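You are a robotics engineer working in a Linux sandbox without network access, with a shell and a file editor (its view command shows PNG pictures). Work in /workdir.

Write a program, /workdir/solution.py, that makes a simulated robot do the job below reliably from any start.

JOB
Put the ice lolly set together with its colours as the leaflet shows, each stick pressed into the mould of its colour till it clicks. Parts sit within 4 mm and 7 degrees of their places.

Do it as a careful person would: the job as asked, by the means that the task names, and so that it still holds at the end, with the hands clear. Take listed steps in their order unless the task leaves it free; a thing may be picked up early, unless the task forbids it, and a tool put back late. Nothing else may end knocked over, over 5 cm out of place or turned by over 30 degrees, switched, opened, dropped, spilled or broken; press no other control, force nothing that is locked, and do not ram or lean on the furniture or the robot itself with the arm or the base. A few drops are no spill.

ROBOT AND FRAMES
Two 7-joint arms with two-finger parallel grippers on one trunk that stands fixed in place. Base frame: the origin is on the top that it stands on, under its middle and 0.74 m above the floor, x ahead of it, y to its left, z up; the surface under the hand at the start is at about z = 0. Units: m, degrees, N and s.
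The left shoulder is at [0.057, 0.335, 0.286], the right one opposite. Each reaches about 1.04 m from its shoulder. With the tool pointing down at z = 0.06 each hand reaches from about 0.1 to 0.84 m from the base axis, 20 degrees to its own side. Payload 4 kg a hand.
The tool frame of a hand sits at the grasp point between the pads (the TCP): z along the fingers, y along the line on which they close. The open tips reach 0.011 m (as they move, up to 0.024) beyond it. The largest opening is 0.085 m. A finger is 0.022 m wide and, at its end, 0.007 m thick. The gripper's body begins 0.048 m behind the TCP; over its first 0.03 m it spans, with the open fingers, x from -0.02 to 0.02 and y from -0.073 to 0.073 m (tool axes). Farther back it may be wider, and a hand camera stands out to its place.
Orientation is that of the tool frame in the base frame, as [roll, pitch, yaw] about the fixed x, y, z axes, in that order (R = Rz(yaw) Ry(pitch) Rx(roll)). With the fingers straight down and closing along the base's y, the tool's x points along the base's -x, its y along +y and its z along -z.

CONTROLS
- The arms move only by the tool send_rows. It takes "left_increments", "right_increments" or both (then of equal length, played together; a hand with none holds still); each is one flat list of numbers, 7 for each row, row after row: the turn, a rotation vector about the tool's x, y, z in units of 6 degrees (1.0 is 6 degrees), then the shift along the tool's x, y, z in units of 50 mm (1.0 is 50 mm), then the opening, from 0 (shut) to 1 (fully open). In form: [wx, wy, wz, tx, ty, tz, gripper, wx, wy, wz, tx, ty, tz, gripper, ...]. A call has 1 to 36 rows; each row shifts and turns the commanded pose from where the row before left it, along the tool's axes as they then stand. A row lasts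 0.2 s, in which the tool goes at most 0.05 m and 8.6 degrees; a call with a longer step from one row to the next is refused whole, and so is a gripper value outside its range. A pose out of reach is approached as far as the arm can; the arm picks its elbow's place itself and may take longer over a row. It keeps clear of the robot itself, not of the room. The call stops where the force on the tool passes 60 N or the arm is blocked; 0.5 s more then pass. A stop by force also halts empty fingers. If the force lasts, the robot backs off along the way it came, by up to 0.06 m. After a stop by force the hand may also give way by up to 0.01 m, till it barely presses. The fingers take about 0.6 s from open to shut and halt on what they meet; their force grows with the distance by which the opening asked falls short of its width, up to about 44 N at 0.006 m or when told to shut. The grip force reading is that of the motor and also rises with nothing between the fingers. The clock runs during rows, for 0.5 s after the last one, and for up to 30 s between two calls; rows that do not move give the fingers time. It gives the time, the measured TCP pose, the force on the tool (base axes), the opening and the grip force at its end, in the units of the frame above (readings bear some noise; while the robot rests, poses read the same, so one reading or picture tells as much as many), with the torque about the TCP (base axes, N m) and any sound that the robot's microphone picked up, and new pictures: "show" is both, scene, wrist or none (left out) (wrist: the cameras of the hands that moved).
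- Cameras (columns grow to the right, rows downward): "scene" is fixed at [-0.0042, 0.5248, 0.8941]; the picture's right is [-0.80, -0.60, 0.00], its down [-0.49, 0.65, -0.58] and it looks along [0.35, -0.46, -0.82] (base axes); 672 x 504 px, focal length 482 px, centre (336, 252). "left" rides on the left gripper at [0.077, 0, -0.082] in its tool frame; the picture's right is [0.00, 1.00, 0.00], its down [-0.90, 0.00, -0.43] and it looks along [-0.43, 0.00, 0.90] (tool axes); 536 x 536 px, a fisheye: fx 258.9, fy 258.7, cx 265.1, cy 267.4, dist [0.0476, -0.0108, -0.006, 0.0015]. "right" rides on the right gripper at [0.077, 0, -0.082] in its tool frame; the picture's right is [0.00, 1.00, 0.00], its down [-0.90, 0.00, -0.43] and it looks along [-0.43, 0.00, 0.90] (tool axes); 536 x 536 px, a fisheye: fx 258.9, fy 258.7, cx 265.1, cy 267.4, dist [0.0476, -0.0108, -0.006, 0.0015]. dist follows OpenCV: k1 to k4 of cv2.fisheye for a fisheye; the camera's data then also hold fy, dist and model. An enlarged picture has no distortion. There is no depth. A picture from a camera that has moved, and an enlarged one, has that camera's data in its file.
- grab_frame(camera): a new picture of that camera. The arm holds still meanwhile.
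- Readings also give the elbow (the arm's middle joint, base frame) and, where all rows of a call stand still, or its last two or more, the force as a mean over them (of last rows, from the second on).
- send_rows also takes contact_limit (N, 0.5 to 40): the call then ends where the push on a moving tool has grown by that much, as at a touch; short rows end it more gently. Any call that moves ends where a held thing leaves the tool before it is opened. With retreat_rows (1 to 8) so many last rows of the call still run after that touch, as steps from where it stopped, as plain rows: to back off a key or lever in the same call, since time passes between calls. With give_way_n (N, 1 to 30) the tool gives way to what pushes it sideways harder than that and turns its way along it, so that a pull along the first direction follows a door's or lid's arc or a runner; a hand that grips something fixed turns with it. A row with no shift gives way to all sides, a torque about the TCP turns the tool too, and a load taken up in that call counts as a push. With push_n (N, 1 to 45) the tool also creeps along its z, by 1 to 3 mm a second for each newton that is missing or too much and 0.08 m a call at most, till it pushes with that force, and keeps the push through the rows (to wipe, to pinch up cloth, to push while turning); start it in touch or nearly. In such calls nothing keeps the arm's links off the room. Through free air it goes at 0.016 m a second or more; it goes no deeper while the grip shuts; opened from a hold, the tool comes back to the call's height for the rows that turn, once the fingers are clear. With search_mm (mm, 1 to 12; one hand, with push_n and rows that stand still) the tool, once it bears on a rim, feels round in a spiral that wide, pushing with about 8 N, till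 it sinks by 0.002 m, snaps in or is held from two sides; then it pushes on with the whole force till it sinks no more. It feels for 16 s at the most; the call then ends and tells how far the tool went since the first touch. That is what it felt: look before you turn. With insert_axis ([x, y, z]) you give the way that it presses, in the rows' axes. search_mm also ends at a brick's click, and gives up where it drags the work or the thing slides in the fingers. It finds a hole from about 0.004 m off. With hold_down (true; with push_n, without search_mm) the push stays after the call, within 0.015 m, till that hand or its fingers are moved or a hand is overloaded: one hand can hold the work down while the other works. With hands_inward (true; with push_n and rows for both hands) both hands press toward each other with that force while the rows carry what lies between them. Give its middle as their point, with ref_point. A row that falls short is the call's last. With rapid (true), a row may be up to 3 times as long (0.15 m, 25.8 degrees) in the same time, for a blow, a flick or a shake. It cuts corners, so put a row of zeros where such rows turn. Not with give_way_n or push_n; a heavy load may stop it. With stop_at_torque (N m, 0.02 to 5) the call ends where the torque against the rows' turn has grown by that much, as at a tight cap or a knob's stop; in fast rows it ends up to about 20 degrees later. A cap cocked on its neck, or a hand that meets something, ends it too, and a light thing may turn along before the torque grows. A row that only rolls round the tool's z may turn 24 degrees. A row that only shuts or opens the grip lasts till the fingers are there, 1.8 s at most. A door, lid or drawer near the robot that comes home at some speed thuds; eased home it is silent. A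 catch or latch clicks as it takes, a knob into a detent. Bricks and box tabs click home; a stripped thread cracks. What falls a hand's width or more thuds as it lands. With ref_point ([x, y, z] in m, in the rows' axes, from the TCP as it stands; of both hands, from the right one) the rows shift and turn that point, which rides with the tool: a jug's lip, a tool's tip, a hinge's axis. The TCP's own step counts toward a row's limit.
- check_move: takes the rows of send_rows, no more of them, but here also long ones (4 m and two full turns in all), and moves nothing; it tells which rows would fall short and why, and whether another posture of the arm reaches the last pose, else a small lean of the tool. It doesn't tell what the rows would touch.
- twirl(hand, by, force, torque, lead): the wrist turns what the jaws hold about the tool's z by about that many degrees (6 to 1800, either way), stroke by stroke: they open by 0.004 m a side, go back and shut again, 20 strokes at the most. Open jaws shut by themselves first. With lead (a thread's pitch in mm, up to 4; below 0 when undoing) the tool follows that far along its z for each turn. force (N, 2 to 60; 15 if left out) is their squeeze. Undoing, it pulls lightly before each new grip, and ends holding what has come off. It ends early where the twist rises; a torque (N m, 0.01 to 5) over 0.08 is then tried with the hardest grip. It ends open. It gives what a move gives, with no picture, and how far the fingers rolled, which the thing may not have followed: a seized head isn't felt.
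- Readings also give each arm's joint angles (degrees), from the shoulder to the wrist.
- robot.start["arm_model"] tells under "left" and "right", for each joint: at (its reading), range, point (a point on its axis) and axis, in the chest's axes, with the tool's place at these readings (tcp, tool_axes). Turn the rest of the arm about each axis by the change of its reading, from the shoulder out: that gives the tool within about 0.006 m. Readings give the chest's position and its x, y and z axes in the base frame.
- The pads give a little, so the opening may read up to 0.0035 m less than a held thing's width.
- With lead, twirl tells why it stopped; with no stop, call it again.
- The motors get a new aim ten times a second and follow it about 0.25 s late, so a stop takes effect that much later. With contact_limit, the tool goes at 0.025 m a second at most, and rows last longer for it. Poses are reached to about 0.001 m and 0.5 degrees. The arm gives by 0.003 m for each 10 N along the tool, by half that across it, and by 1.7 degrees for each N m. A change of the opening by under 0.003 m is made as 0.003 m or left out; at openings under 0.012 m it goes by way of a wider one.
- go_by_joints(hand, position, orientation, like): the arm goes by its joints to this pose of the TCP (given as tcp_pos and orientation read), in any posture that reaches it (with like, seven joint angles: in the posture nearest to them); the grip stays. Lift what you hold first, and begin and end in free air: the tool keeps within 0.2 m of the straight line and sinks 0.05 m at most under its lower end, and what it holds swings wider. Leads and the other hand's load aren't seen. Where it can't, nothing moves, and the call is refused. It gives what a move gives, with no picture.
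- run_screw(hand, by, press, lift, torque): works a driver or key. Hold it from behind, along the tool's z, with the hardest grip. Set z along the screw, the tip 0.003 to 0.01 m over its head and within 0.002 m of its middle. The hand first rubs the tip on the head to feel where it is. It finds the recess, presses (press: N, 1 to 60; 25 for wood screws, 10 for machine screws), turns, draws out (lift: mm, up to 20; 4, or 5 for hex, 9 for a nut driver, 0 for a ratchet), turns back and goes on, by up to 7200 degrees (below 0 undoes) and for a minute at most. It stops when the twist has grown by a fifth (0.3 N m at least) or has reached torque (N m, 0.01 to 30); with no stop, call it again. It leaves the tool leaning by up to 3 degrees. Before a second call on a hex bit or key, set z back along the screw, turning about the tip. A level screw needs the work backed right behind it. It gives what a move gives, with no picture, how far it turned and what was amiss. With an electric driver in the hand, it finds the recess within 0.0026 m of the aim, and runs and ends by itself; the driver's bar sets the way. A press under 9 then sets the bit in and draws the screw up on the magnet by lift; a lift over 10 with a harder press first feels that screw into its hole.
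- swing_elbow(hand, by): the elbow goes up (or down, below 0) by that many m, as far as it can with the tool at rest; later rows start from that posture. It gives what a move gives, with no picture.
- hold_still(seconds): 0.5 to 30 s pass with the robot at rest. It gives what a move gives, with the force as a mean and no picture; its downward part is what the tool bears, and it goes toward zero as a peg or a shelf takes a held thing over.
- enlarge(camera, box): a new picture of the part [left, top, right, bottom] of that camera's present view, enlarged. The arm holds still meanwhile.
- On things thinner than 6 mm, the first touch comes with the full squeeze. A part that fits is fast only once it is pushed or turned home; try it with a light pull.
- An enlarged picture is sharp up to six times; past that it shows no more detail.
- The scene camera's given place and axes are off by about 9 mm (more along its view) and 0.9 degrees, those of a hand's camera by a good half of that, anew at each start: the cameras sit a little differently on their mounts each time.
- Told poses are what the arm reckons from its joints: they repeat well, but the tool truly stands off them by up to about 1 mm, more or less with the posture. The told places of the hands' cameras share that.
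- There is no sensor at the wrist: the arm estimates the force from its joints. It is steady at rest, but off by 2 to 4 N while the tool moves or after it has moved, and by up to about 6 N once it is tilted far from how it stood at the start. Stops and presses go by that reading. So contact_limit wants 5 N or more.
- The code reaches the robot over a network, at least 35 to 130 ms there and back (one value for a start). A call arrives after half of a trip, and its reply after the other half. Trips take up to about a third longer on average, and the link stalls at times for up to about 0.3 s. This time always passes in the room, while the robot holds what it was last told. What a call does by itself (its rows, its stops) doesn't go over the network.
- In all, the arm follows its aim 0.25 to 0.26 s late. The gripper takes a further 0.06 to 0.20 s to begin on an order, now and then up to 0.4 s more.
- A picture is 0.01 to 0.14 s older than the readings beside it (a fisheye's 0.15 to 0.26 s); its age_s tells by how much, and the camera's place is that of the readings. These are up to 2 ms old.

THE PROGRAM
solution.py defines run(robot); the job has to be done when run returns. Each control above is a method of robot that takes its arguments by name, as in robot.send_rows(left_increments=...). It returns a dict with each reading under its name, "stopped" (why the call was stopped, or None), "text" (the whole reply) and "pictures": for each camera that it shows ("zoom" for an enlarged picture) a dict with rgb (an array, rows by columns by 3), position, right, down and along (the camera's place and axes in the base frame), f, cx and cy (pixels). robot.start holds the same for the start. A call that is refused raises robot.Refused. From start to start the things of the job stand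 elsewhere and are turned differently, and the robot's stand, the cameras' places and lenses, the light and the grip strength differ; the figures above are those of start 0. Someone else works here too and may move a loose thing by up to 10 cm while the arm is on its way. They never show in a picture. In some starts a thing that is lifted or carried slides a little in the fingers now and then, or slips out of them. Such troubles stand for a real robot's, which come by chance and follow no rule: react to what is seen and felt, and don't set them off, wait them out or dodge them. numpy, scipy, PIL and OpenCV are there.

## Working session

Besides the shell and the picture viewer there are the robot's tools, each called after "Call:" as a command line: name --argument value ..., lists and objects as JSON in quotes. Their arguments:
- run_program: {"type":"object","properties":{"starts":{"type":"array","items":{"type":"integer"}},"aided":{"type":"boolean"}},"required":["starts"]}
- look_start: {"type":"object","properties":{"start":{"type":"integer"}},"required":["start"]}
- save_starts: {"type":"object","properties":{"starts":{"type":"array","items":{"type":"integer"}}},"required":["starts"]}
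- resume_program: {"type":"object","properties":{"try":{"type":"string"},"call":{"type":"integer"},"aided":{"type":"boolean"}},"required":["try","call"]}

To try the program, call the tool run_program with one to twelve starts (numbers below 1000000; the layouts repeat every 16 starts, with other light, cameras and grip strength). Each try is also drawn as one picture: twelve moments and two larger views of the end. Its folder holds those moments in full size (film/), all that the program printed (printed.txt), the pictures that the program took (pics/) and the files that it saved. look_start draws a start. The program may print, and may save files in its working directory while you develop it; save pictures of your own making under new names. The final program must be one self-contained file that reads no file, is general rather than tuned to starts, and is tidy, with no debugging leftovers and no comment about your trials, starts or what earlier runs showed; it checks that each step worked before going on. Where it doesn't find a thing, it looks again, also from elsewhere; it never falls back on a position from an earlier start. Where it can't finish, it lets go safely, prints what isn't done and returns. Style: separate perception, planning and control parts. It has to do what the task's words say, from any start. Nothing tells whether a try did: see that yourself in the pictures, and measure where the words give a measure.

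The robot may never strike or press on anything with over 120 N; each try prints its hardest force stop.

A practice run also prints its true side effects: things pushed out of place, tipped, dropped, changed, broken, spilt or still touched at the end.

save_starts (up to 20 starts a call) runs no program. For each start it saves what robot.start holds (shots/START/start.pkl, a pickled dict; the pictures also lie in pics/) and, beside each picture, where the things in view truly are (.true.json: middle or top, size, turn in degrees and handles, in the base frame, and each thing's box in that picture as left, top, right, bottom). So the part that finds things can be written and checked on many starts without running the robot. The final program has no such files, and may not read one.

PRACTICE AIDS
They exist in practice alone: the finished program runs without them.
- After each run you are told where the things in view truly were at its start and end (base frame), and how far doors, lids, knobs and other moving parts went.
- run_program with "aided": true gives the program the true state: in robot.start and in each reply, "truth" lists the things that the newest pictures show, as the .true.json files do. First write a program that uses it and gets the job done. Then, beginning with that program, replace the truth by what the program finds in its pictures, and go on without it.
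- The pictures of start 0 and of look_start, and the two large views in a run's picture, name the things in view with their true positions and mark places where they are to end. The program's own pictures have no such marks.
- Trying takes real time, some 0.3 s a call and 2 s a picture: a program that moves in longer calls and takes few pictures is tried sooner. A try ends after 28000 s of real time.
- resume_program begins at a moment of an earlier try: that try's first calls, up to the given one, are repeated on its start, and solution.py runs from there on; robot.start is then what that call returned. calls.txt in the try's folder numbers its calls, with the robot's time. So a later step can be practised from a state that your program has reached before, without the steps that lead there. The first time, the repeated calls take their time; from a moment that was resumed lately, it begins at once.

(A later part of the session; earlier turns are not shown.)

```bash
cd /workdir; cat src/p3_perception.py
```

```text
# ======================================================================================
# Perception
# ======================================================================================

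COLOURS = ('red', 'orange', 'yellow', 'green', 'blue', 'purple')
LABELS = ('table', 'dull', 'dark', 'grey', 'white', 'wood') + COLOURS
DARK = LABELS.index('dark')
TABLE_RGB = np.array([85.0, 115.0, 108.0])
# For each label: its hues and its least strength, once the picture is balanced on the table top.
HUES = {'dull': (150, 230, .04), 'table': (150, 230, .07), 'wood': (38, 85, .09), 'red': (-15, 38, .15),
        'orange': (38, 63, .30), 'yellow': (68, 115, .19), 'green': (115, 166, .16),
        'blue': (222, 280, .15), 'purple': (280, 345, .10)}
# What else a surface of each colour may look like, in shade or in glare.
LOOKALIKES = {'white': {'grey': .5}, 'grey': {'white': .1, 'dull': .4}, 'wood': {'orange': .6, 'yellow': .3},
              'red': {'orange': .1}, 'orange': {'red': .3, 'wood': .2, 'yellow': .1},
              'yellow': {'orange': .2, 'wood': .3}}
OTHER_THING = -0.4
TABLE_MIDDLE, TABLE_RADIUS = np.array([.4, 0, 0]), 0.8
# The heights on which a part may have come to rest: table, draining hole, board, rack or block.
IN_BLOCK_LEVEL = 0.006
ANY_LEVELS = (0.0, IN_BLOCK_LEVEL, .016, .03, .056)


def labelled(image):
    """The label of each pixel."""
    hue, saturation, value = cv2.split(cv2.cvtColor(image / 255, cv2.COLOR_RGB2HSV))
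    table = (hue > 130) & (hue < 205) & (saturation > .12) & (saturation < .55) & (value > .15)
    if table.sum() > 2000:
        image = image * (TABLE_RGB / np.median(image[table], axis=0)).astype(np.float32)
    red, green, blue = cv2.split(image)
    total = red + green + blue + 15
    a, b = (red - green) / total, ((red + green) / 2 - blue) / total
    hue, strength = np.degrees(np.arctan2(b, a)), np.hypot(a, b)
    labels = np.where(total > 480, LABELS.index('white'), LABELS.index('grey')).astype(np.uint8)
    for name, (first, last, least) in HUES.items():
        labels[((hue - first) % 360 < last - first) & (strength > least)] = LABELS.index(name)
    labels[(total < 75) | (total < 130) & (labels <= LABELS.index('grey'))] = DARK
    return labels


def likeness(colour):
    """How much each label speaks for a colour, from -1 to 1."""
    known = {'table': -1.0, 'dull': -1.0, 'dark': 0.0, **LOOKALIKES.get(colour, {}), colour: 1.0}
    return np.array([known.get(label, OTHER_THING) for label in LABELS], np.float32)


class Slack:
    """How far a camera truly is from its told place, in its own axes."""

    def __init__(self, metres, degrees):
        self.spread = np.repeat([metres, math.radians(degrees)], 3)
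        self.shift = np.zeros(6)


class View:
    """One picture, with its camera and with the robot's own parts that may be in the way."""

    def __init__(self, picture, mount, blockers):
        self.told = framed(picture['position'], picture['along'], np.array(picture['down']))
        self.focus = np.array([picture['f'], picture.get('fy', picture['f'])])
        self.centre = np.array([picture['cx'], picture['cy']]) - 0.5
        self.distortion = picture.get('dist')
        self.mount, self.sway, self.blockers = mount, Slack(.001, .15), blockers
        self.image = cv2.GaussianBlur(picture['rgb'].astype(np.float32), (0, 0), 0.7)
        self.labels = labelled(self.image)

    @property
    def pose(self):
        return self.told @ twist(self.mount.shift + self.sway.shift)

    def pixels(self, points):
        local = apply(inverse(self.pose), points)
        off_axis = np.maximum(length(local[..., :2]), 1e-9)
        angle = np.minimum(np.arctan2(off_axis, local[..., 2]), 1.5)
        if self.distortion is None:
            radius = np.tan(angle)
        else:
            radius = angle * np.polyval([*self.distortion[::-1], 1.0], angle ** 2)
        return local[..., :2] * (radius / off_axis)[..., None] * self.focus + self.centre

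    def framing(self, pixels, border=0):
        return ((pixels > border) & (pixels < np.array(self.labels.shape[::-1]) - 1 - border)).all(-1)

    def labels_at(self, points):
        pixels = self.pixels(points)
        inside = self.framing(pixels)
        columns, rows = np.rint(pixels * inside[:, None]).astype(int).T
        return np.where(inside, self.labels[rows, columns], DARK)

    def hidden(self, points, others):
        """Which points lie behind the robot or behind the other boxes."""
        boxes = self.blockers + others
        eye = self.pose[:3, 3]
        start = boxes.local(eye)
        rays = boxes.local(points) - start + 1e-12
        middle, half = -start / rays, boxes.halves / np.abs(rays)
        enter, leave = (middle - half).max(-1), (middle + half).min(-1)
        short = 1 - .006 / length(points - eye)[:, None]
        return ((enter > 0) & (enter < leave) & (enter < short)).any(1)


def evidence(views, colour, points):
    """How much the views agree that there is that colour at the points, from -1 to 1."""
    votes, weights = 0.0, 1e-9
    for view in views:
        labels = view.labels_at(points)
        weight = np.where(labels == DARK, .15, 1.0) / length(points - view.pose[:3, 3]) ** 2
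        votes, weights = votes + weight * likeness(colour)[labels], weights + weight
    return votes / weights


@functools.cache
def probes(kind, rest):
    """Points in a resting part and points beside it, relative to its core."""
    pose = kind.rests[rest]
    solid, random = kind.solid.placed(pose), np.random.default_rng(0)
    faces = solid.halves.prod(1) / solid.halves.min(1)
    chosen = random.choice(len(faces), 300, p=faces / faces.sum())
    local = random.uniform(-1, 1, (300, 3)) * np.maximum(solid.halves[chosen] - .002, 0)
    inner = np.einsum('nij,nj->ni', solid.poses[chosen, :3, :3], local) + solid.poses[chosen, :3, 3]
    ways = np.column_stack([unit(random.normal(size=(3000, 2))), np.zeros(3000)])
    outer = np.tile(inner, (10, 1)) + ways * random.uniform(1, 5, (3000, 1)) * kind.cell
    plumb = outer[:, None] * [1, 1, 0] + np.linspace(0, inner[:, 2].max(), 30)[:, None] * UP
    gaps = solid.distances(plumb).min((1, 2))
    outer = outer[(gaps > kind.cell) & (gaps < 3 * kind.cell)]
    core = apply(pose, kind.core)
    return inner[:90] - core, outer[:90] - core


class Volume:
    """Evidence for a colour on a grid of cells, worked out only where it is asked for."""

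    def __init__(self, views, colour, cell, centre, radius, taken):
        self.views, self.colour, self.cell, self.taken = views, colour, cell, taken
        self.half = int(radius / cell) + 2
        self.shape = (2 * self.half + 1, 2 * self.half + 1, int(min(80 * cell, .45) / cell))
        self.strides = np.array([self.shape[1] * self.shape[2], self.shape[2], 1])
        self.corner = np.array([centre[0] - self.half * cell, centre[1] - self.half * cell, -cell])
        self.values = np.full(math.prod(self.shape), np.nan, np.float32)

    def steps(self, offsets):
        return np.rint(offsets / self.cell).astype(int) @ self.strides

    def points(self, cells):
        return self.corner + np.stack(np.unravel_index(cells, self.shape), axis=-1) * self.cell

    def __getitem__(self, cells):
        new = np.unique(cells[np.isnan(self.values[cells])])
        if len(new):
            points = self.points(new)
            values = evidence(self.views, self.colour, points)
            likely = np.flatnonzero(values > 0)
            for chunk in np.array_split(likely, len(likely) // 5000 + 1):
                gaps = self.taken.distances(points[chunk]).min(1, initial=1.0)
                values[chunk[gaps < .8 * self.cell]] = OTHER_THING
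            self.values[new] = values
        return self.values[cells]


def guesses(views, thing, centre, radius, taken, levels=(0.0,)):
    """Resting poses within a radius at which the thing's colour fills its shape, best first."""
    kind = thing.kind
    volume = Volume(views, thing.colour, kind.cell, centre, radius + kind.radius + 6 * kind.cell, taken)
    span = np.arange(-radius, radius, kind.cell)
    floor = np.stack(np.meshgrid(span + centre[0], span + centre[1], [0.0]), axis=-1).reshape(-1, 3)
    floor = floor[length(floor[:, :2] - centre[:2]) < radius]
    found = []
    for (number, rest), level in itertools.product(enumerate(kind.rests), levels):
        core = apply(rest, kind.core)
        anchors = volume.steps(floor + (core[2] + level) * UP - volume.corner)
        anchors = anchors[volume[anchors] > .15]
        beside = volume[anchors[:, None] + volume.steps(ring(1, 1, .5, 0) * 2 * kind.radius)].mean(1)
        chosen = np.argsort(beside - volume[anchors])[:1500]
        anchors, beside = anchors[chosen], beside[chosen]
        if not len(anchors):
            continue
        period = 180 if kind is not LEAFLET and abs(rest[2, 2]) > .99 else 360
        yaws = np.arange(0, period, min(12.0, math.degrees(1.2 * kind.cell / kind.radius)))
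        inside, around = (volume[anchors[:, None] + np.array(
            [volume.steps(apply(turned('z', yaw), points)) for yaw in yaws])[:, None]].mean(-1)
            for points in probes(kind, number))
        scores, places = inside - .7 * around - .5 * beside, volume.points(anchors)
        for _ in range(3):
            at_yaw, at_place = np.unravel_index(scores.argmax(), scores.shape)
            pose = moved(*places[at_place, :2], level) @ turned('z', yaws[at_yaw]) @ moved(*-core[:2]) @ rest
            found.append((scores[at_yaw, at_place] - .2 * (number > 0 and kind is not STICK), pose))
            scores[np.ix_(np.abs(wrapped((yaws - yaws[at_yaw]) * 360 / period)) < 35 * 360 / period,
                          length(places - places[at_place]) < kind.radius)] = -2
    found.sort(key=lambda guess: -guess[0])
    return [pose for score, pose in found if score > max(.45, found[0][0] - .5)]


def outline(view, kind, pose, spacing):
    """Points along the edges that a part shows in a view, and the edges' directions."""
    eye = view.pose[:3, 3]
    facing = inverse(framed(eye, apply(pose, kind.points.mean(0)) - eye, view.pose[:3, 1]))

    def flat(points):
        local = apply(facing, points)
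        return local[:, :2] / np.maximum(local[:, 2:], .01)

    def along(loop):
        edges = np.roll(loop, -1, axis=0) - loop
        shown = np.radians(angle_between(loop - eye, loop + edges - eye)) * view.focus[0]
        marks = np.arange(spacing / 2, shown.sum(), spacing)
        edge = np.searchsorted(np.cumsum(shown), marks)
        share = 1 - (np.cumsum(shown)[edge] - marks) / shown[edge]
        return np.hstack([loop[edge] + share[:, None] * edges[edge], unit(edges[edge])])

    hulls = [apply(pose, hull) for hull in kind.hulls]
    loops = [hull[cv2.convexHull(flat(hull).astype(np.float32), returnPoints=False)[:, 0]]
             for hull in hulls]
    samples = []
    for loop in loops:
        found = along(loop)
        for other in (flat(other) for other in loops if other is not loop):
            inward = unit(np.roll(other, -1, axis=0) - other)[:, ::-1] * [-1, 1]
            depth = flat(found[:, :3]) @ inward.T - (other * inward).sum(1)
            found = found[depth.min(1) < -1.0 / view.focus[0]]
        samples.append(found)
    for rim in (apply(pose, rim) for rim in kind.rims):
        if angle_between(eye - rim.mean(0), pose[:3, 2]) < 60:
            samples.append(along(rim))
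    return np.hsplit(np.vstack(samples), 2)


def edge_offsets(view, colour, pixels, normals, reach):
    """How far along each normal the likeliest edge of a colour lies; NaN where there is none."""
    steps = np.arange(-reach - 2, reach + 2.1, .5)
    grid = (pixels[:, None] + normals[:, None] * steps[:, None]).astype(np.float32)
    shades = cv2.remap(view.image, grid, None, cv2.INTER_CUBIC)
    own = cv2.remap(likeness(colour)[view.labels], grid, None, cv2.INTER_LINEAR)
    slope = length(shades[:, 2:] - shades[:, :-2])
    before, here, after = slope[:, 2:-4], slope[:, 3:-3], slope[:, 4:-2]
    inside, outside = own[:, :-8], own[:, 8:]
    merit = np.sqrt(here) * (1 + np.clip(inside - outside, 0, 2)) * (1.1 + inside)
    merit *= (here >= before) & (here >= after) & (here > 3)
    merit *= np.exp(-.5 * (steps[4:-4] / (.7 * reach)) ** 2)
    best = np.arange(len(pixels)), merit.argmax(1)
    bend = np.minimum(before[best] - 2 * here[best] + after[best], -1e-6)
    offsets = steps[4:-4][best[1]] + .25 * np.clip((before[best] - after[best]) / bend, -2, 2)
    return np.where(merit[best] > 0, offsets, np.nan)


# How far a part may be from where it is expected: along and about the axes of the fit's pivot.
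RESTING = np.array([.03, .03, .001, *np.radians([.2, .2, 20])])
LOOSE = np.array([.03, .03, .01, *np.radians([10, 10, 20])])
SEATED = np.array([.002, .002, .001, *np.radians([1, 1, 2])])
PINCHED = np.array([.003, .001, .003, *np.radians([1, 5, 1])])
ASKEW = np.array([.003, .001, .003, *np.radians([10, 5, 2])])


class Fit:
    """A thing's pose while and after its edges are matched with views."""

    def __init__(self, thing, pose, views, others, spread=RESTING, pivot=None):
        self.thing, self.views, self.others, self.spread = thing, views, others, spread
        self.pivot = moved(*apply(pose, thing.kind.core)) if pivot is None else pivot
        self.from_pivot = inverse(self.pivot) @ pose
        self.shift = np.zeros(6)
        self.misses = np.zeros(0)

    @property
    def pose(self):
        return self.pivot @ twist(self.shift) @ self.from_pivot

    def match(self, view, reach):
        """The offsets to the view's edges, and how they change with the thing and the camera."""
        points, ways = outline(view, self.thing.kind, self.pose, max(3.0, reach / 2))
        shown = view.framing(view.pixels(points), 6) & ~view.hidden(points, self.others)
        shown &= angle_between(points - view.pose[:3, 3], view.pose[:3, 2]) < 60
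        points, ways = points[shown], ways[shown]
        if not len(points):
            return np.zeros(0), np.zeros((0, 6)), np.zeros((0, 6))
        pixels = view.pixels(points)
        gradients = (view.pixels(points[:, None] + 1e-5 * np.eye(3)) - pixels[:, None]) / 1e-5
        normals = unit(np.einsum('ni,nij->nj', ways, gradients))[:, ::-1] * [1, -1]
        pull = np.einsum('nij,nj->ni', gradients, normals)

        def leverage(frame):
            return np.hstack([pull @ frame[:3, :3], np.cross(points - frame[:3, 3], pull) @ frame[:3, :3]])

        return (edge_offsets(view, self.thing.colour, pixels, normals, reach),
                leverage(self.pivot @ moved(*self.shift[:3])), -leverage(view.pose))

    def body_labels(self):
        """For points throughout the thing and for each view, the label there; 'dark' if hidden."""
        kind = self.thing.kind
        inner = apply(self.pose @ inverse(kind.rests[0]), probes(kind, 0)[0] + apply(kind.rests[0], kind.core))
        return np.concatenate([np.where(view.hidden(inner, self.others), DARK, view.labels_at(inner))
                               for view in self.views])

    @property
    def shown(self):
        return np.mean(self.body_labels != DARK)

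    def quality(self):
        """From 0 to 1: the share of edges that match times the share of the body in its colour."""
        labels, colour = self.body_labels[self.body_labels != DARK], self.thing.colour
        commonest = COLOURS[np.bincount(labels, minlength=len(LABELS))[-len(COLOURS):].argmax()]
        if len(labels) < 10 or colour in COLOURS and colour != commonest:
            return 0.0
        return np.sum(np.abs(self.misses) < 1.2) / (len(self.misses) + 20) * np.mean(likeness(colour)[labels] > 0)

    def merit(self):
        """The quality, less a little where the thing was free to lean."""
        return self.quality - .06 * (self.spread[2] > RESTING[2])


def adjust(fits, reaches=(10, 6, 4, 3, 2), slacks=()):
    """Moves the fits, and the given slacks of the cameras with them, until the edges match."""
    free = [*fits, *slacks]
    spread = np.concatenate([item.spread for item in free])
    for reach in reaches:
        offsets, rows = [], []
        for fit in fits:
            matches = [fit.match(view, reach) for view in fit.views]
            fit.misses = np.concatenate([match[0] for match in matches])
            offsets.append(fit.misses)
            for view, (_, by_thing, by_camera) in zip(fit.views, matches):
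                parts = {fit: by_thing, view.mount: by_camera, view.sway: by_camera}
                rows.append(np.hstack([parts.get(item, 0 * by_thing) for item in free]))
        offsets, rows = np.concatenate(offsets), np.vstack(rows) * spread
        offsets, rows = offsets[~np.isnan(offsets)], rows[~np.isnan(offsets)]
        so_far = np.concatenate([item.shift for item in free]) / spread
        step, noise = np.zeros(len(spread)), max(1.0, reach / 2)
        for scale in (1.5, 1, .7, .5, .5):
            weighted = rows.T / (noise ** 2 + ((offsets - rows @ step) / scale) ** 2)
            step = np.linalg.solve(weighted @ rows + np.eye(len(step)), weighted @ offsets - so_far)
        for item, shift in zip(free, ((so_far + step) * spread).reshape(-1, 6)):
            item.shift = shift


class Scene:
    """The things on the table, each where it was last seen."""

    FAIR, GOOD, SURE = 0.35, 0.5, 0.65

    def __init__(self):
        self.leaflet = Thing(LEAFLET, 'white', 'leaflet')
        self.block = Thing(BLOCK, 'wood', 'draining block')
        self.base, self.rack = Thing(BASE, 'white', 'base'), Thing(RACK, 'white', 'rack')
        self.ends = [Thing(END, 'grey', f'{which} end') for which in ('first', 'second')]
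        self.moulds = {colour: Thing(MOULD, colour) for colour in COLOURS}
        self.sticks = {colour: Thing(STICK, colour) for colour in COLOURS}
        self.parts = [self.base, self.rack, *self.moulds.values(), *self.sticks.values(), *self.ends]
        self.things = [self.leaflet, self.block, *self.parts]
        self.base_side = None
        self.landmarks = [self.leaflet, self.block, self.rack, self.base]

    def others(self, thing):
        return boxes_of(other for other in self.things if other is not thing)

    @property
    def anchor(self):
        """The part by which the half-built stand is best seen."""
        return self.rack if self.rack.seated else self.base

    def note(self, thing, pose):
        """Notes where a thing is; the whole stand goes with its anchor."""
        if thing.seated and thing is self.anchor:
            self.base.pose = nearest_twin(levelled(pose), self.base_side)
            for part in self.parts:
                if part.seated:
                    part.pose = self.base.pose @ part.seat
            self.base_side = self.base.pose
        else:
            thing.pose = pose
        thing.lost = False

    def fitted(self, thing, pose, views, spread=RESTING, reaches=(10, 6, 4, 3, 2), pivot=None):
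        fit = Fit(thing, pose, views, self.others(thing), spread, pivot)
        adjust([fit], reaches)
        return fit

    def refit(self, thing, views):
        """The best match for a thing close to where it was last seen."""
        rest = thing.pose if thing.seated else thing.kind.at_rest(thing.pose)
        fits = [self.fitted(thing, rest, views, RESTING, (14, 10, 6, 4, 3, 2))] if rest is not None else []
        if not thing.seated and not any(fit.quality > .75 for fit in fits):
            fits.append(self.fitted(thing, thing.pose, views, LOOSE / 3, (14, 10, 6, 4, 3, 2)))
        return max(fits, key=Fit.merit)

    def held_fit(self, thing, tool, views, spread):
        """The best match for a part between the fingers, where it may have swung or slid."""
        fits = []
        for swing, slide in itertools.product((0, -12, 12, -25, 25, -45, 45, -70, 70), (0, .006)):
            pose = tool @ turned('y', swing) @ moved(z=slide) @ inverse(tool) @ thing.pose
            fits.append(self.fitted(thing, pose, views, spread, (16, 12, 8, 6, 4, 3, 2), tool))
            if fits[-1].quality > self.SURE:
                break
        return max(fits, key=Fit.merit)

    def plausible(self, fit):
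        """Whether a fitted part is neither sunk into the table nor into anything else."""
        solid, poses = fit.thing.kind.solid, fit.pose[None]
        return min(solid.lowest(poses)[0], solid.clearance(poses, fit.others)[0]) > -1.7 * fit.thing.kind.cell

    def best_fit(self, thing, views, centre=TABLE_MIDDLE, radius=TABLE_RADIUS, anywhere=False):
        """The best match for a thing within a radius, lying flat or else leaning; or None."""
        levels = ((thing.seat[2, 3],) if thing.seated else ANY_LEVELS if anywhere
                  else (0.0, IN_BLOCK_LEVEL) if thing.kind is STICK else (0.0,))
        small = thing.kind.cell < .005
        reaches = (6, 4, 3, 2) if small else (20, 14, 10, 6, 4, 3)
        fits = []
        for pose in guesses(views, thing, centre, radius, STAND + self.others(thing), levels)[:8 + 12 * anywhere]:
            fits.append(self.fitted(thing, pose, views, RESTING, (10, *reaches)))
            if (small or anywhere) and .2 < fits[-1].quality < .8:
                fits.append(self.fitted(thing, fits[-1].pose, views, LOOSE, (10, 8, *reaches)))
            fits = list(filter(self.plausible, fits))
            if any(fit.quality > .8 for fit in fits):
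                break
        return max(fits, key=Fit.merit, default=None)

    def find(self, thing, views, least, **where):
        """Searches for a thing and notes where it is; says whether it was found."""
        fit = self.best_fit(thing, views, **where)
        if fit and fit.quality > least:
            self.note(thing, fit.pose)
        return bool(fit and fit.quality > least)

    def absent(self, things, view):
        """Those of the things that the view should show plainly, but doesn't."""
        near = [thing for thing in things if thing.pose is not None and length(thing.core - view.pose[:3, 3]) < .35]
        fits = [self.fitted(thing, thing.pose, [view], RESTING, (8, 5, 3, 2)) for thing in near]
        return [fit.thing for fit in fits if len(fit.misses) > 40 and fit.shown > .5 and fit.quality < .25]

    def calibrate(self, views):
        """Works out how the cameras sit on the hands, from the large things seen from all sides."""
        fits = [Fit(thing, levelled(thing.pose), views, self.others(thing))
                for thing in self.landmarks if thing.pose is not None]
        adjust(fits[-3:], (14, 10, 6, 4, 3, 2), [*{view.mount for view in views}, *(view.sway for view in views)])
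        for fit in fits[-3:]:
            fit.thing.pose, fit.thing.lost = (fit.pose, False) if fit.quality > self.SURE else (None, True)

    def find_landmarks(self, views):
        """Finds the large things, each of which helps to set the cameras right for the next."""
        for thing in self.landmarks * 3:
            if thing.lost and self.find(thing, views, .25):
                self.calibrate(views)

    def colour_order(self, views):
        """The colours of the six places as the leaflet shows them; None if they are not clear."""
        patches = apply(self.leaflet.pose, KEY_PATCHES[:, None] + np.outer([-.007, 0, .007], X_AXIS)).reshape(-1, 3)
        views = [view for view in views if not view.hidden(patches, self.others(self.leaflet)).any()
                 and (view.pose[:3, 3] - patches[0]) @ (self.leaflet.pose @ LEAFLET_LEAN)[:3, 1] < -.1]
        if not views:
            return None
        votes = np.array([evidence(views, colour, patches).reshape(6, -1).mean(1) for colour in COLOURS])
        order = [COLOURS[best] for best in votes.argmax(0)]
        return order if len(set(order)) == len(COLOURS) and votes.max(0).min() > .3 else None

    def assign_seats(self, order):
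        """Gives each part its seat, with the leaflet's back row away from the reader; returns them in order."""
        if not -135 < wrapped(heading(self.base.pose) - heading(self.leaflet.pose)) < 45:
            self.base.pose = self.base.pose @ HALF_TURN
        self.base_side, self.base.seated = self.base.pose, True
        self.ends.sort(key=lambda end: apply(inverse(self.base.pose), end.core)[0])
        for end, x in zip(self.ends, (-END_X, END_X)):
            end.seat = moved(x, 0, FLOOR_Z)
        self.rack.seat = moved(z=FLOOR_Z + END_HEIGHT)
        for colour, (y, x) in zip(order, itertools.product((MOULD_Y, -MOULD_Y), (-MOULD_X, 0, MOULD_X))):
            self.moulds[colour].seat = moved(x, y, FLOOR_Z)
            self.sticks[colour].seat = moved(x, y, FLOOR_Z + MOULD_HEIGHT)
        middles_first = [order[place] for place in (1, 0, 2, 4, 3, 5)]
        return [*self.ends, self.rack, *map(self.moulds.get, middles_first), *map(self.sticks.get, middles_first)]

    def lying_on_stand(self):
        """The loose parts that lie where the stand is to rise."""
        room = box((-.131, .131), (-.064, .064), (0, .15))
        return [part for part in self.parts if not part.seated and not part.lost
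                and room.clearance(self.base.pose[None], part.boxes())[0] < -.003]

    def in_place(self, part, views):
        """Whether the views show a part in its seat."""
        fit = self.fitted(part, part.pose, views, 2 * SEATED)
        distance = length(apply(fit.pose, part.kind.core) - part.core)
        return fit.quality > self.FAIR and distance < .004 and difference(fit.pose, part.pose)[1] < 6


def table_grid(views):
    """Points on the table top, and for each how surely it shows bare in the views."""
    span = np.arange(-TABLE_RADIUS, TABLE_RADIUS, .02)
    points = TABLE_MIDDLE + np.stack(np.meshgrid(span, span, [0.0]), axis=-1).reshape(-1, 3)
    bare = evidence(views, 'table', points)
    inside = Delaunay(points[bare > .6, :2]).find_simplex(points[:, :2]) >= 0
    return points[inside], bare[inside]


def exposure(views, points, boxes):
    """How well each point has been seen: more for nearer and more frontal views."""
    total = np.zeros(len(points))
    for view in views:
        rays = points - view.pose[:3, 3]
        shown = (angle_between(rays, view.pose[:3, 2]) < 55) & ~view.hidden(points, boxes)
        total += shown * (.3 / length(rays)) ** 3
    return total
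```

```bash
cd /workdir; cat src/p4a_kin.py src/p4b_plan.py
```

```text
# ======================================================================================
# Planning
# ======================================================================================


def spins(axis, radians):
    """Rotation matrices about one axis, for an array of angles."""
    i, j = {'y': (2, 0), 'z': (0, 1)}[axis]
    result = np.zeros(np.shape(radians) + (3, 3)) + np.eye(3)
    result[..., i, i] = result[..., j, j] = np.cos(radians)
    result[..., j, i] = np.sin(radians)
    result[..., i, j] = -np.sin(radians)
    return result


def ball_angles(rot, kept_small):
    """The z-y-z angles of rotations; of the two answers, that with one outer angle under 90."""
    angles = np.degrees(np.stack([np.arctan2(rot[..., 1, 2], rot[..., 0, 2]),
                                  np.arccos(np.clip(rot[..., 2, 2], -1, 1)),
                                  np.arctan2(rot[..., 2, 1], -rot[..., 2, 0])], axis=-1))
    other = wrapped(angles * [1, -1, 1] + [180, 0, 180])
    return np.where(np.abs(angles[..., kept_small, None]) > 90, other, angles)


class Linkage:
    """An arm as a ball shoulder, a hinged elbow and a ball wrist."""

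    UPPER_ARM, FOREARM, HAND = 0.4208, 0.3143, 0.3095
    SENSES = {'left': (-1, 1, 1, 1, 1, 1, 1), 'right': (1, 1, -1, 1, -1, 1, -1)}
    SWIVELS = np.array([0.0, -20, 20, -40, 40, -60, 60])

    def __init__(self, start, hand):
        model = start['arm_model'][hand]
        self.shoulder = np.add(start['chest position'], model['point'][0][:2] + model['point'][1][2:])
        self.limits = np.array(model['range'])
        self.senses = np.array(self.SENSES[hand])

    def forward(self, joints):
        """The elbows, wrists and tool poses of postures."""
        frames, rot = [], np.eye(3)
        for axis, angle in zip('zyzyzyz', np.radians(joints * self.senses).T):
            rot = rot @ spins(axis, angle)
            frames.append(rot)
        elbows = self.shoulder + self.UPPER_ARM * frames[2][..., 2]
        wrists = elbows + self.FOREARM * frames[4][..., 2]
        tools = np.tile(np.eye(4), (len(joints), 1, 1))
        tools[:, :3, :3] = rot @ HALF_TURN[:3, :3]
        tools[:, :3, 3] = wrists + self.HAND * rot[..., 2]
        return elbows, wrists, tools

    def postures(self, tools):
        """For each tool pose and swivel of the elbow: the joint angles, and their strain."""
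        way = (tools[:, :3, 3] - self.HAND * tools[:, :3, 2] - self.shoulder)[:, None]
        span, along = length(way), unit(way)
        cos = (self.UPPER_ARM ** 2 + span ** 2 - self.FOREARM ** 2) / (2 * self.UPPER_ARM * span)
        lift = np.arccos(np.clip(cos, -1, 0.9999))[..., None]
        side = unit(np.cross(UP, along))
        swivel = np.radians(self.SWIVELS)[:, None]
        outward = np.cross(along, side) * np.cos(swivel) + side * np.sin(swivel)
        upper = along * np.cos(lift) + outward * np.sin(lift)
        fore = unit(way - self.UPPER_ARM * upper)
        hinge = unit(np.cross(outward, along))
        at_shoulder = np.stack([np.cross(hinge, upper), hinge, upper], axis=-1)
        from_forearm = np.stack([np.cross(hinge, fore), hinge, fore], axis=-2)
        at_wrist = from_forearm @ (tools[:, None] @ HALF_TURN)[..., :3, :3]
        joints = self.senses * np.concatenate(
            [ball_angles(at_shoulder, 2), angle_between(upper, fore)[..., None],
             ball_angles(at_wrist, 0)], axis=-1)
        room = np.minimum(joints - self.limits[:, 0], self.limits[:, 1] - joints)
        room -= [10, 5, 10, 0, 10, 3, 10]
        room[..., 3] = np.minimum(room[..., 3], joints[..., 3] - 20)
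        strain = (self.SWIVELS / 50) ** 2 + np.exp(-np.maximum(room, 0) / 10).sum(-1) * 2
        return joints, np.where(room.min(-1) > 2, strain, np.inf)


# A tool pose with the posture that reaches it.
Stop = namedtuple('Stop', 'pose joints')
# A way to hold a part: the tool's pose in the part's frame, the part's width between the pads,
# the opening with which the fingers come, and how much less it is liked.
Grip = namedtuple('Grip', 'pose width opening penalty')
# A hand at a part: `pose` is the part's, `stop` is where the hand waits before it goes in.
Visit = namedtuple('Visit', 'cost hand grip pose stop')
# A hand-over: the giver's stop, and the taker's visit to the part that is held there.
Handover = namedtuple('Handover', 'cost stop taking')
# How a part gets to a goal: `picking` and `handover` are None where they are not needed.
Transfer = namedtuple('Transfer', 'cost picking handover placing')

OTHER = {'left': 'right', 'right': 'left'}
SIDE = {'left': 1, 'right': -1}
BACK_OFF, PICK_LIFT, PLACE_LIFT = 0.07, 0.08, 0.12
RELEASE_SLACK, HANDOVER_SLACK = 0.008, 0.016
LINK_RADIUS = 0.052


def pointing_down(position, yaw, lean=0.0):
    return moved(*position) @ turned('z', yaw) @ turned('y', -lean) @ POINTING_DOWN


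def sweeping(width, opening):
    """The room that the hand takes while its fingers move between a width and an opening."""
    return gripper(opening).placed(moved(z=finger_reach(width) - finger_reach(opening)))


def backing_off(grip):
    """The tool's poses in the part's frame as it leaves a grip."""
    return np.array([grip.pose @ moved(z=-back) for back in (0, BACK_OFF / 2, BACK_OFF)])


@functools.cache
def grips_of(kind):
    """All the ways to hold a part that leave the hand clear of it."""
    grips = []
    for pinch in kind.pinches:
        across = Z_AXIS if pinch.axis[2] == 0 else X_AXIS
        centred = framed(pinch.point, across, pinch.axis)
        for depth, slack, skew in itertools.product(pinch.depths, (.022, .011), pinch.skews):
            poses = np.array([centred @ turned('y', angle) @ turned('z', flip) @ turned('x', skew)
                              @ moved(z=depth - finger_reach(pinch.width))
                              for angle in range(0, 360, 15) for flip in (0, 180)])
            clear = gripper(pinch.width + .005 + abs(skew) * .0004).clearance(poses, kind.solid) > .001
            penalty = pinch.penalty + (slack < .02) + (depth < pinch.depths[0]) + abs(skew) / 4
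            grips += [Grip(pose, pinch.width, pinch.width + slack, penalty) for pose in poses[clear]]
    return grips


class Planner:
    """Chooses hands, grips, viewpoints and paths among the things as they were last seen."""

    def __init__(self, start, arms, things):
        self.arms, self.things = arms, things
        self.linkages = {hand: Linkage(start, hand) for hand in arms}
        self.parking = {}

    def arm_boxes(self, hand, stop=None):
        """An arm at a stop, or as it stands."""
        arm, linkage = self.arms[hand], self.linkages[hand]
        tool, joints = stop or (arm.pose, arm.joints)
        elbow = linkage.forward(joints[None])[0][0]
        chain = [linkage.shoulder, elbow, *apply(tool, np.outer([-linkage.HAND, -.21], UP))]
        boxes = gripper(WIDEST if stop else arm.width).placed(tool)
        for first, last in zip(chain, chain[1:]):
            boxes += Boxes(framed((first + last) / 2, last - first, np.array([.1, 1, .01])),
                           [.047, .047, length(last - first) / 2 + .04])
        return boxes

    def obstacles(self, but=None):
        return STAND + boxes_of(thing for thing in self.things if thing is not but)

    def with_other_parked(self, hand, but=None):
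        return self.obstacles(but) + self.arm_boxes(OTHER[hand], self.parking.get(OTHER[hand]))

    def arm_gaps(self, hand, joints, obstacles):
        """The gap between the obstacles and the arm's links, for each posture."""
        linkage = self.linkages[hand]
        elbows, wrists, tools = linkage.forward(joints)
        flange = tools[:, :3, 3] - .2 * tools[:, :3, 2]
        points = ([linkage.shoulder + share * (elbows - linkage.shoulder) for share in (.45, .65, .85)]
                  + [elbows + share * (wrists - elbows) for share in (0, .25, .5, .75, 1)]
                  + [(wrists + flange) / 2, flange])
        points = np.stack(points, axis=1)
        return np.minimum(obstacles.distances(points).min((1, 2)), points[..., 2].min(1)) - LINK_RADIUS

    def rate(self, hand, strokes, body, obstacles, margin=.002):
        """For strokes of tool poses: their cost, infinite where barred, and their first postures."""
        count, steps = strokes.shape[:2]
        joints, strain = self.linkages[hand].postures(strokes.reshape(-1, 4, 4))
        joints, strain = joints.reshape(count, steps, -1, 7), strain.reshape(count, steps, -1).max(1)
        strain[np.abs(joints - joints[:, :1])[..., [3, 4, 5, 6]].max((1, 3)) > 50] = np.inf
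        strain += np.abs(joints[:, 0] - self.arms[hand].joints).max(-1) / 500
        hand_gaps = np.zeros(count)
        reached = np.flatnonzero(np.isfinite(strain.min(1)))
        tools = strokes[reached].reshape(-1, 4, 4)
        hand_gaps[reached] = np.minimum(body.clearance(tools, obstacles),
                                        2 * body.lowest(tools)).reshape(-1, steps).min(1)
        strain[hand_gaps < margin] = np.inf
        costs, firsts = np.full(count, np.inf), np.zeros((count, 7))
        for swivel in np.argsort(strain, axis=1).T:
            open_ = np.flatnonzero(np.isinf(costs) & np.isfinite(strain[np.arange(count), swivel]))
            if not len(open_):
                break
            postures = joints[open_, :, swivel[open_]]
            gaps = self.arm_gaps(hand, postures.reshape(-1, 7), obstacles).reshape(-1, steps).min(1)
            crowding = 3 * np.exp(-hand_gaps[open_] / .005) + 2 * np.exp(-np.maximum(gaps, 0) / .02)
            costs[open_] = np.where(gaps > .012, strain[open_, swivel[open_]] + crowding, np.inf)
            firsts[open_] = postures[:, 0]
        return costs, firsts

    def best_stop(self, hand, poses, extra=0.0, obstacles=None):
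        """The best of several free-standing tool poses, or None."""
        poses = np.array(poses)
        costs, joints = self.rate(hand, poses[:, None], self.arms[hand].body(),
                                  obstacles or self.with_other_parked(hand), margin=.015)
        best = (costs + extra).argmin()
        return Stop(poses[best], joints[best]) if np.isfinite(costs[best]) else None

    def choose_parking(self, spread):
        """Folds each arm high up before its shoulder, turned outward by as much as there is room."""
        for hand, linkage in self.linkages.items():
            turns = SIDE[hand] * np.linspace(spread, 0, 4)
            poses = [moved(*linkage.shoulder[:2]) @ turned('z', turn) @ pointing_down((.3, 0, .4), 180)
                     for turn in turns]
            self.parking[hand] = self.best_stop(hand, poses, np.arange(4) * .3, self.obstacles())

    def viewpoint(self, hand, point, height, shunned=()):
        """A stop from which the hand's camera sees a point from about a height, away from some places."""
        poses, extra = [], []
        toward = unit((self.linkages[hand].shoulder - point) * [1, 1, 0])
        for yaw, rise, nearer, aside, lean in itertools.product(
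                range(0, 360, 45), (0, .07, .14), (-.08, 0, .08, .16, .24), (-.08, 0, .08), (0, .5)):
            eye = point * [1, 1, 0] + (height + rise) * UP + nearer * toward + aside * np.cross(UP, toward)
            pose = twist([*eye, *lean * np.cross(UP, toward)]) @ pointing_down((0, 0, 0), yaw) @ moved(*-CAMERA_PLACE)
            askance = angle_between(point - eye, pose[:3, :3] @ [-.2, 0, 1])
            if askance < 35 and all(length((eye - place)[:2]) > .09 for place in shunned):
                poses.append(pose)
                extra.append(12 * length(eye - point) + askance / 40 + lean)
        return self.best_stop(hand, poses, np.array(extra)) if poses else None

    def route(self, hand, goal):
        """Stops that lead the arm by its joints to a goal, over whatever is in the way."""
        arm, linkage = self.arms[hand], self.linkages[hand]
        body = arm.body()
        obstacles = self.obstacles(arm.load) + self.arm_boxes(OTHER[hand])

        def gaps(joints, tools):
            return np.minimum.reduce([body.clearance(tools, obstacles), body.lowest(tools),
                                      self.arm_gaps(hand, joints, obstacles)])

        def raised(stop):
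            toward = unit((linkage.shoulder - stop.pose[:3, 3]) * [1, 1, 0])
            options = [(0.0, stop)]
            for rise, nearer in itertools.product((0, .06, .12, .2, .28), (0, .09, -.09)):
                pose = moved(*(rise * UP + nearer * toward)) @ stop.pose
                joints, strain = (result[0] for result in linkage.postures(pose[None]))
                change = np.abs(joints - stop.joints).max(1)
                best = (strain + change / 30).argmin()
                if (rise or nearer) and np.isfinite(strain[best]) and change[best] < 100:
                    options.append((.05 + rise + 1.5 * abs(nearer), Stop(pose, joints[best])))
            return options

        ends = Stop(arm.pose, arm.joints), goal
        end_gaps = [gaps(end.joints[None], end.pose[None])[0] for end in ends]
        slacks = {}

        def slack(first, last):
            if (id(first), id(last)) not in slacks:
                shares = np.linspace(0, 1, 4 + int(np.abs(last.joints - first.joints).max() / 3))[:, None]
                joints = first.joints + shares * (last.joints - first.joints)
                tools = linkage.forward(joints)[2]
                tools[:, :3, 3] += (1 - shares) * (first.pose[:3, 3] - tools[0, :3, 3])
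                wanted = np.minimum.reduce(
                    [np.full(len(tools), .025)]
                    + [gap - .003 + .15 * length(tools[:, :3, 3] - end.pose[:3, 3])
                       for gap, end in zip(end_gaps, ends)])
                slacks[id(first), id(last)] = (gaps(joints, tools) - wanted).min()
            return slacks[id(first), id(last)]

        best, best_slack = None, -.012
        for (_, out), (_, over) in sorted(itertools.product(*map(raised, ends)),
                                          key=lambda pair: pair[0][0] + pair[1][0]):
            legs = [leg for leg in ((ends[0], out), (out, over), (over, goal)) if leg[0] is not leg[1]]
            if all(slack(*leg) > best_slack for leg in legs):
                best, best_slack = [last for _, last in legs], min(slack(*leg) for leg in legs)
                if best_slack >= 0:
                    break
        if best is None:
            raise Trouble(f'there is no clear way for the {hand} arm')
        return [stop for leg in zip([ends[0], *best], best) for stop in self.straightened(hand, *leg)]

    def straightened(self, hand, first, last):
        """The end of a leg, after as many stops along it as keep each piece fairly straight."""
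        joints = np.linspace(first.joints, last.joints, 9)
        tools = self.linkages[hand].forward(joints)[2]
        places = tools[:, :3, 3]
        if (length(places - np.linspace(places[0], places[-1], 9)).max() < .15
                and places[:, 2].min() > places[[0, -1], 2].min() - .035):
            return [last]
        middle = Stop(tools[4], joints[4])
        return self.straightened(hand, first, middle) + self.straightened(hand, middle, last)

    def visits(self, hand, thing, pose, grips, placing):
        """For each grip, the visit by which the hand picks the part at a pose or places it there."""
        tools = pose @ np.array([grip.pose for grip in grips])
        lean = angle_between(tools[:, :3, 2], -UP)
        lift, steepest = (PLACE_LIFT, 47) if placing else (PICK_LIFT, 62)
        along = [tools @ moved(z=-back) for back in (BACK_OFF, BACK_OFF / 2, BACK_OFF / 5)]
        above = [moved(z=rise) @ tools for rise in (lift, lift / 3)]
        strokes = np.stack((above + along if placing else along + above) + [tools], axis=1)
        obstacles = self.with_other_parked(hand, but=thing)
        sizes = [(grip.width, grip.width + RELEASE_SLACK if placing else grip.opening) for grip in grips]
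        visits = [None] * len(grips)
        for size in set(sizes):
            chosen = [n for n, other in enumerate(sizes) if other == size and lean[n] < steepest]
            if chosen:
                for n, cost, joints in zip(chosen, *self.rate(hand, strokes[chosen], sweeping(*size), obstacles)):
                    if np.isfinite(cost):
                        cost += (lean[n] / (20 if placing else 30)) ** 2 + grips[n].penalty / 2
                        visits[n] = Visit(cost, hand, grips[n], pose, Stop(strokes[n, 0], joints))
        return visits

    @staticmethod
    def hands_fit(held, taken, margin):
        """Whether one hand can come to its grip on a part, and the other then leave its own."""
        return (sweeping(taken.width, taken.opening).clearance(backing_off(taken), gripper(held.width).placed(held.pose)).min() > margin
                and sweeping(held.width, held.width + HANDOVER_SLACK).clearance(
                    backing_off(held), gripper(taken.width).placed(taken.pose)).min() > margin)

    def handover(self, thing, giver, held, taken):
        """Where a hand that holds a part by one grip can offer it for the other's grip, or None."""
        taker, first, second = OTHER[giver], held.pose[:3, 2], taken.pose[:3, 2]
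        if not 55 < angle_between(first, second) < 140 or not self.hands_fit(held, taken, .006):
            return None
        way_in, way_out = backing_off(taken)[::-1], backing_off(held)
        taking, giving = sweeping(taken.width, taken.opening), sweeping(held.width, held.width + HANDOVER_SLACK)
        between = framed((held.pose[:3, 3] + taken.pose[:3, 3]) / 2, first + second, first - second)
        level = framed((0, 0, 0), -UP, -SIDE[giver] * Y_AXIS) @ inverse(between)
        turns = np.array([turned('z', yaw) @ turned('x', tilt) @ level
                          for yaw in (-50, -25, 0, 25, 50) for tilt in (-15, 0, 15)])
        places = np.array([moved(*place) for place in itertools.product(
            (.26, .38, .5), (-.24, -.12, 0, .12, .24), (.13, .17, .22))])
        poses = (places[:, None] @ turns).reshape(-1, 4, 4)
        obstacles = self.obstacles(but=thing)
        load = thing.kind.solid.placed(inverse(held.pose))
        give, give_joints = self.rate(giver, poses[:, None] @ way_out[::2], giving + load, obstacles, .025)
        poses, give, give_joints = (array[np.isfinite(give)] for array in (poses, give, give_joints))
        if not len(poses):
            return None
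        take, take_joints = self.rate(taker, poses[:, None] @ way_in[::2], taking, obstacles, .025)
        beneath = obstacles.distances(poses[:, :3, 3] * [1, 1, 0]).min(1)
        costs = give + take + 8 * poses[:, 2, 3] + np.exp(-beneath / .05)
        for best in np.argsort(costs)[:min(10, np.isfinite(costs).sum())]:
            stop = Stop(poses[best] @ held.pose, give_joints[best])
            if self.arm_gaps(taker, take_joints[best][None], self.arm_boxes(giver, stop))[0] > .04:
                waiting = Stop(poses[best] @ way_in[0], take_joints[best])
                return Handover(costs[best] / 2 + 2, stop, Visit(0.0, taker, taken, poses[best], waiting))
        return None

    def transfer(self, thing, goals, shunned=()):
        """The best way to bring a part to one of the goal poses, or None."""
        holder = next((arm for arm in self.arms.values() if arm.load is thing), None)
        grips = grips_of(thing.kind) + ([holder.grip] if holder else [])
        placings = {hand: [min(filter(None, visits), key=lambda visit: visit.cost, default=None)
                           for visits in zip(*(self.visits(hand, thing, goal, grips, True) for goal in goals))]
                    for hand in self.arms}
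        if holder:
            sources = [(0.0, holder.hand, len(grips) - 1, None)]
        else:
            sources = [(visit.cost + 2 * sum(hand == bad.hand and difference(visit.grip.pose, bad.grip.pose)[1] < 20
                                             for bad in shunned), hand, number, visit)
                       for hand in self.arms
                       for number, visit in enumerate(self.visits(hand, thing, thing.pose, grips, False)) if visit]
        plans = [Transfer(cost + placings[hand][number].cost, picking, None, placings[hand][number])
                 for cost, hand, number, picking in sources if placings[hand][number]]
        best = min(plans, key=lambda plan: plan.cost, default=None)
        pairs = sorted(((source[0] + placing.cost, source, placing) for source in sources
                        for placing in placings[OTHER[source[1]]] if placing), key=lambda pair: pair[0])
        found = 0
        for cost, (_, hand, number, picking), placing in pairs[:1500]:
            if found == 4 or best and best.cost < cost + 3:
                break
            handover = self.handover(thing, hand, grips[number], placing.grip)
            found += handover is not None
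            if handover and (best is None or cost + handover.cost < best.cost):
                best = Transfer(cost + handover.cost, picking, handover, placing)
        return best

    def free_places(self, thing, table):
        """Poses in which a part could be laid aside on bare table, in reach of both hands."""
        points, bare = table
        room = np.minimum(self.obstacles(but=thing).distances(points).min(1),
                          cdist(points, points[bare < .3]).min(1, initial=1.0) + .02)
        merit = np.minimum(room, .1) - .1 * length(points - [.35, 0, 0]) - .04 * length(points - thing.core)
        places = []
        for _ in range(3):
            places.append(points[merit.argmax()])
            merit[length(points - places[-1]) < .1] = -np.inf
        rest = thing.kind.rests[0]
        return [moved(*place) @ turned('z', yaw) @ rest @ twin for place in places
                for yaw in range(0, 360, 90) for twin in (np.eye(4), HALF_TURN)]
```

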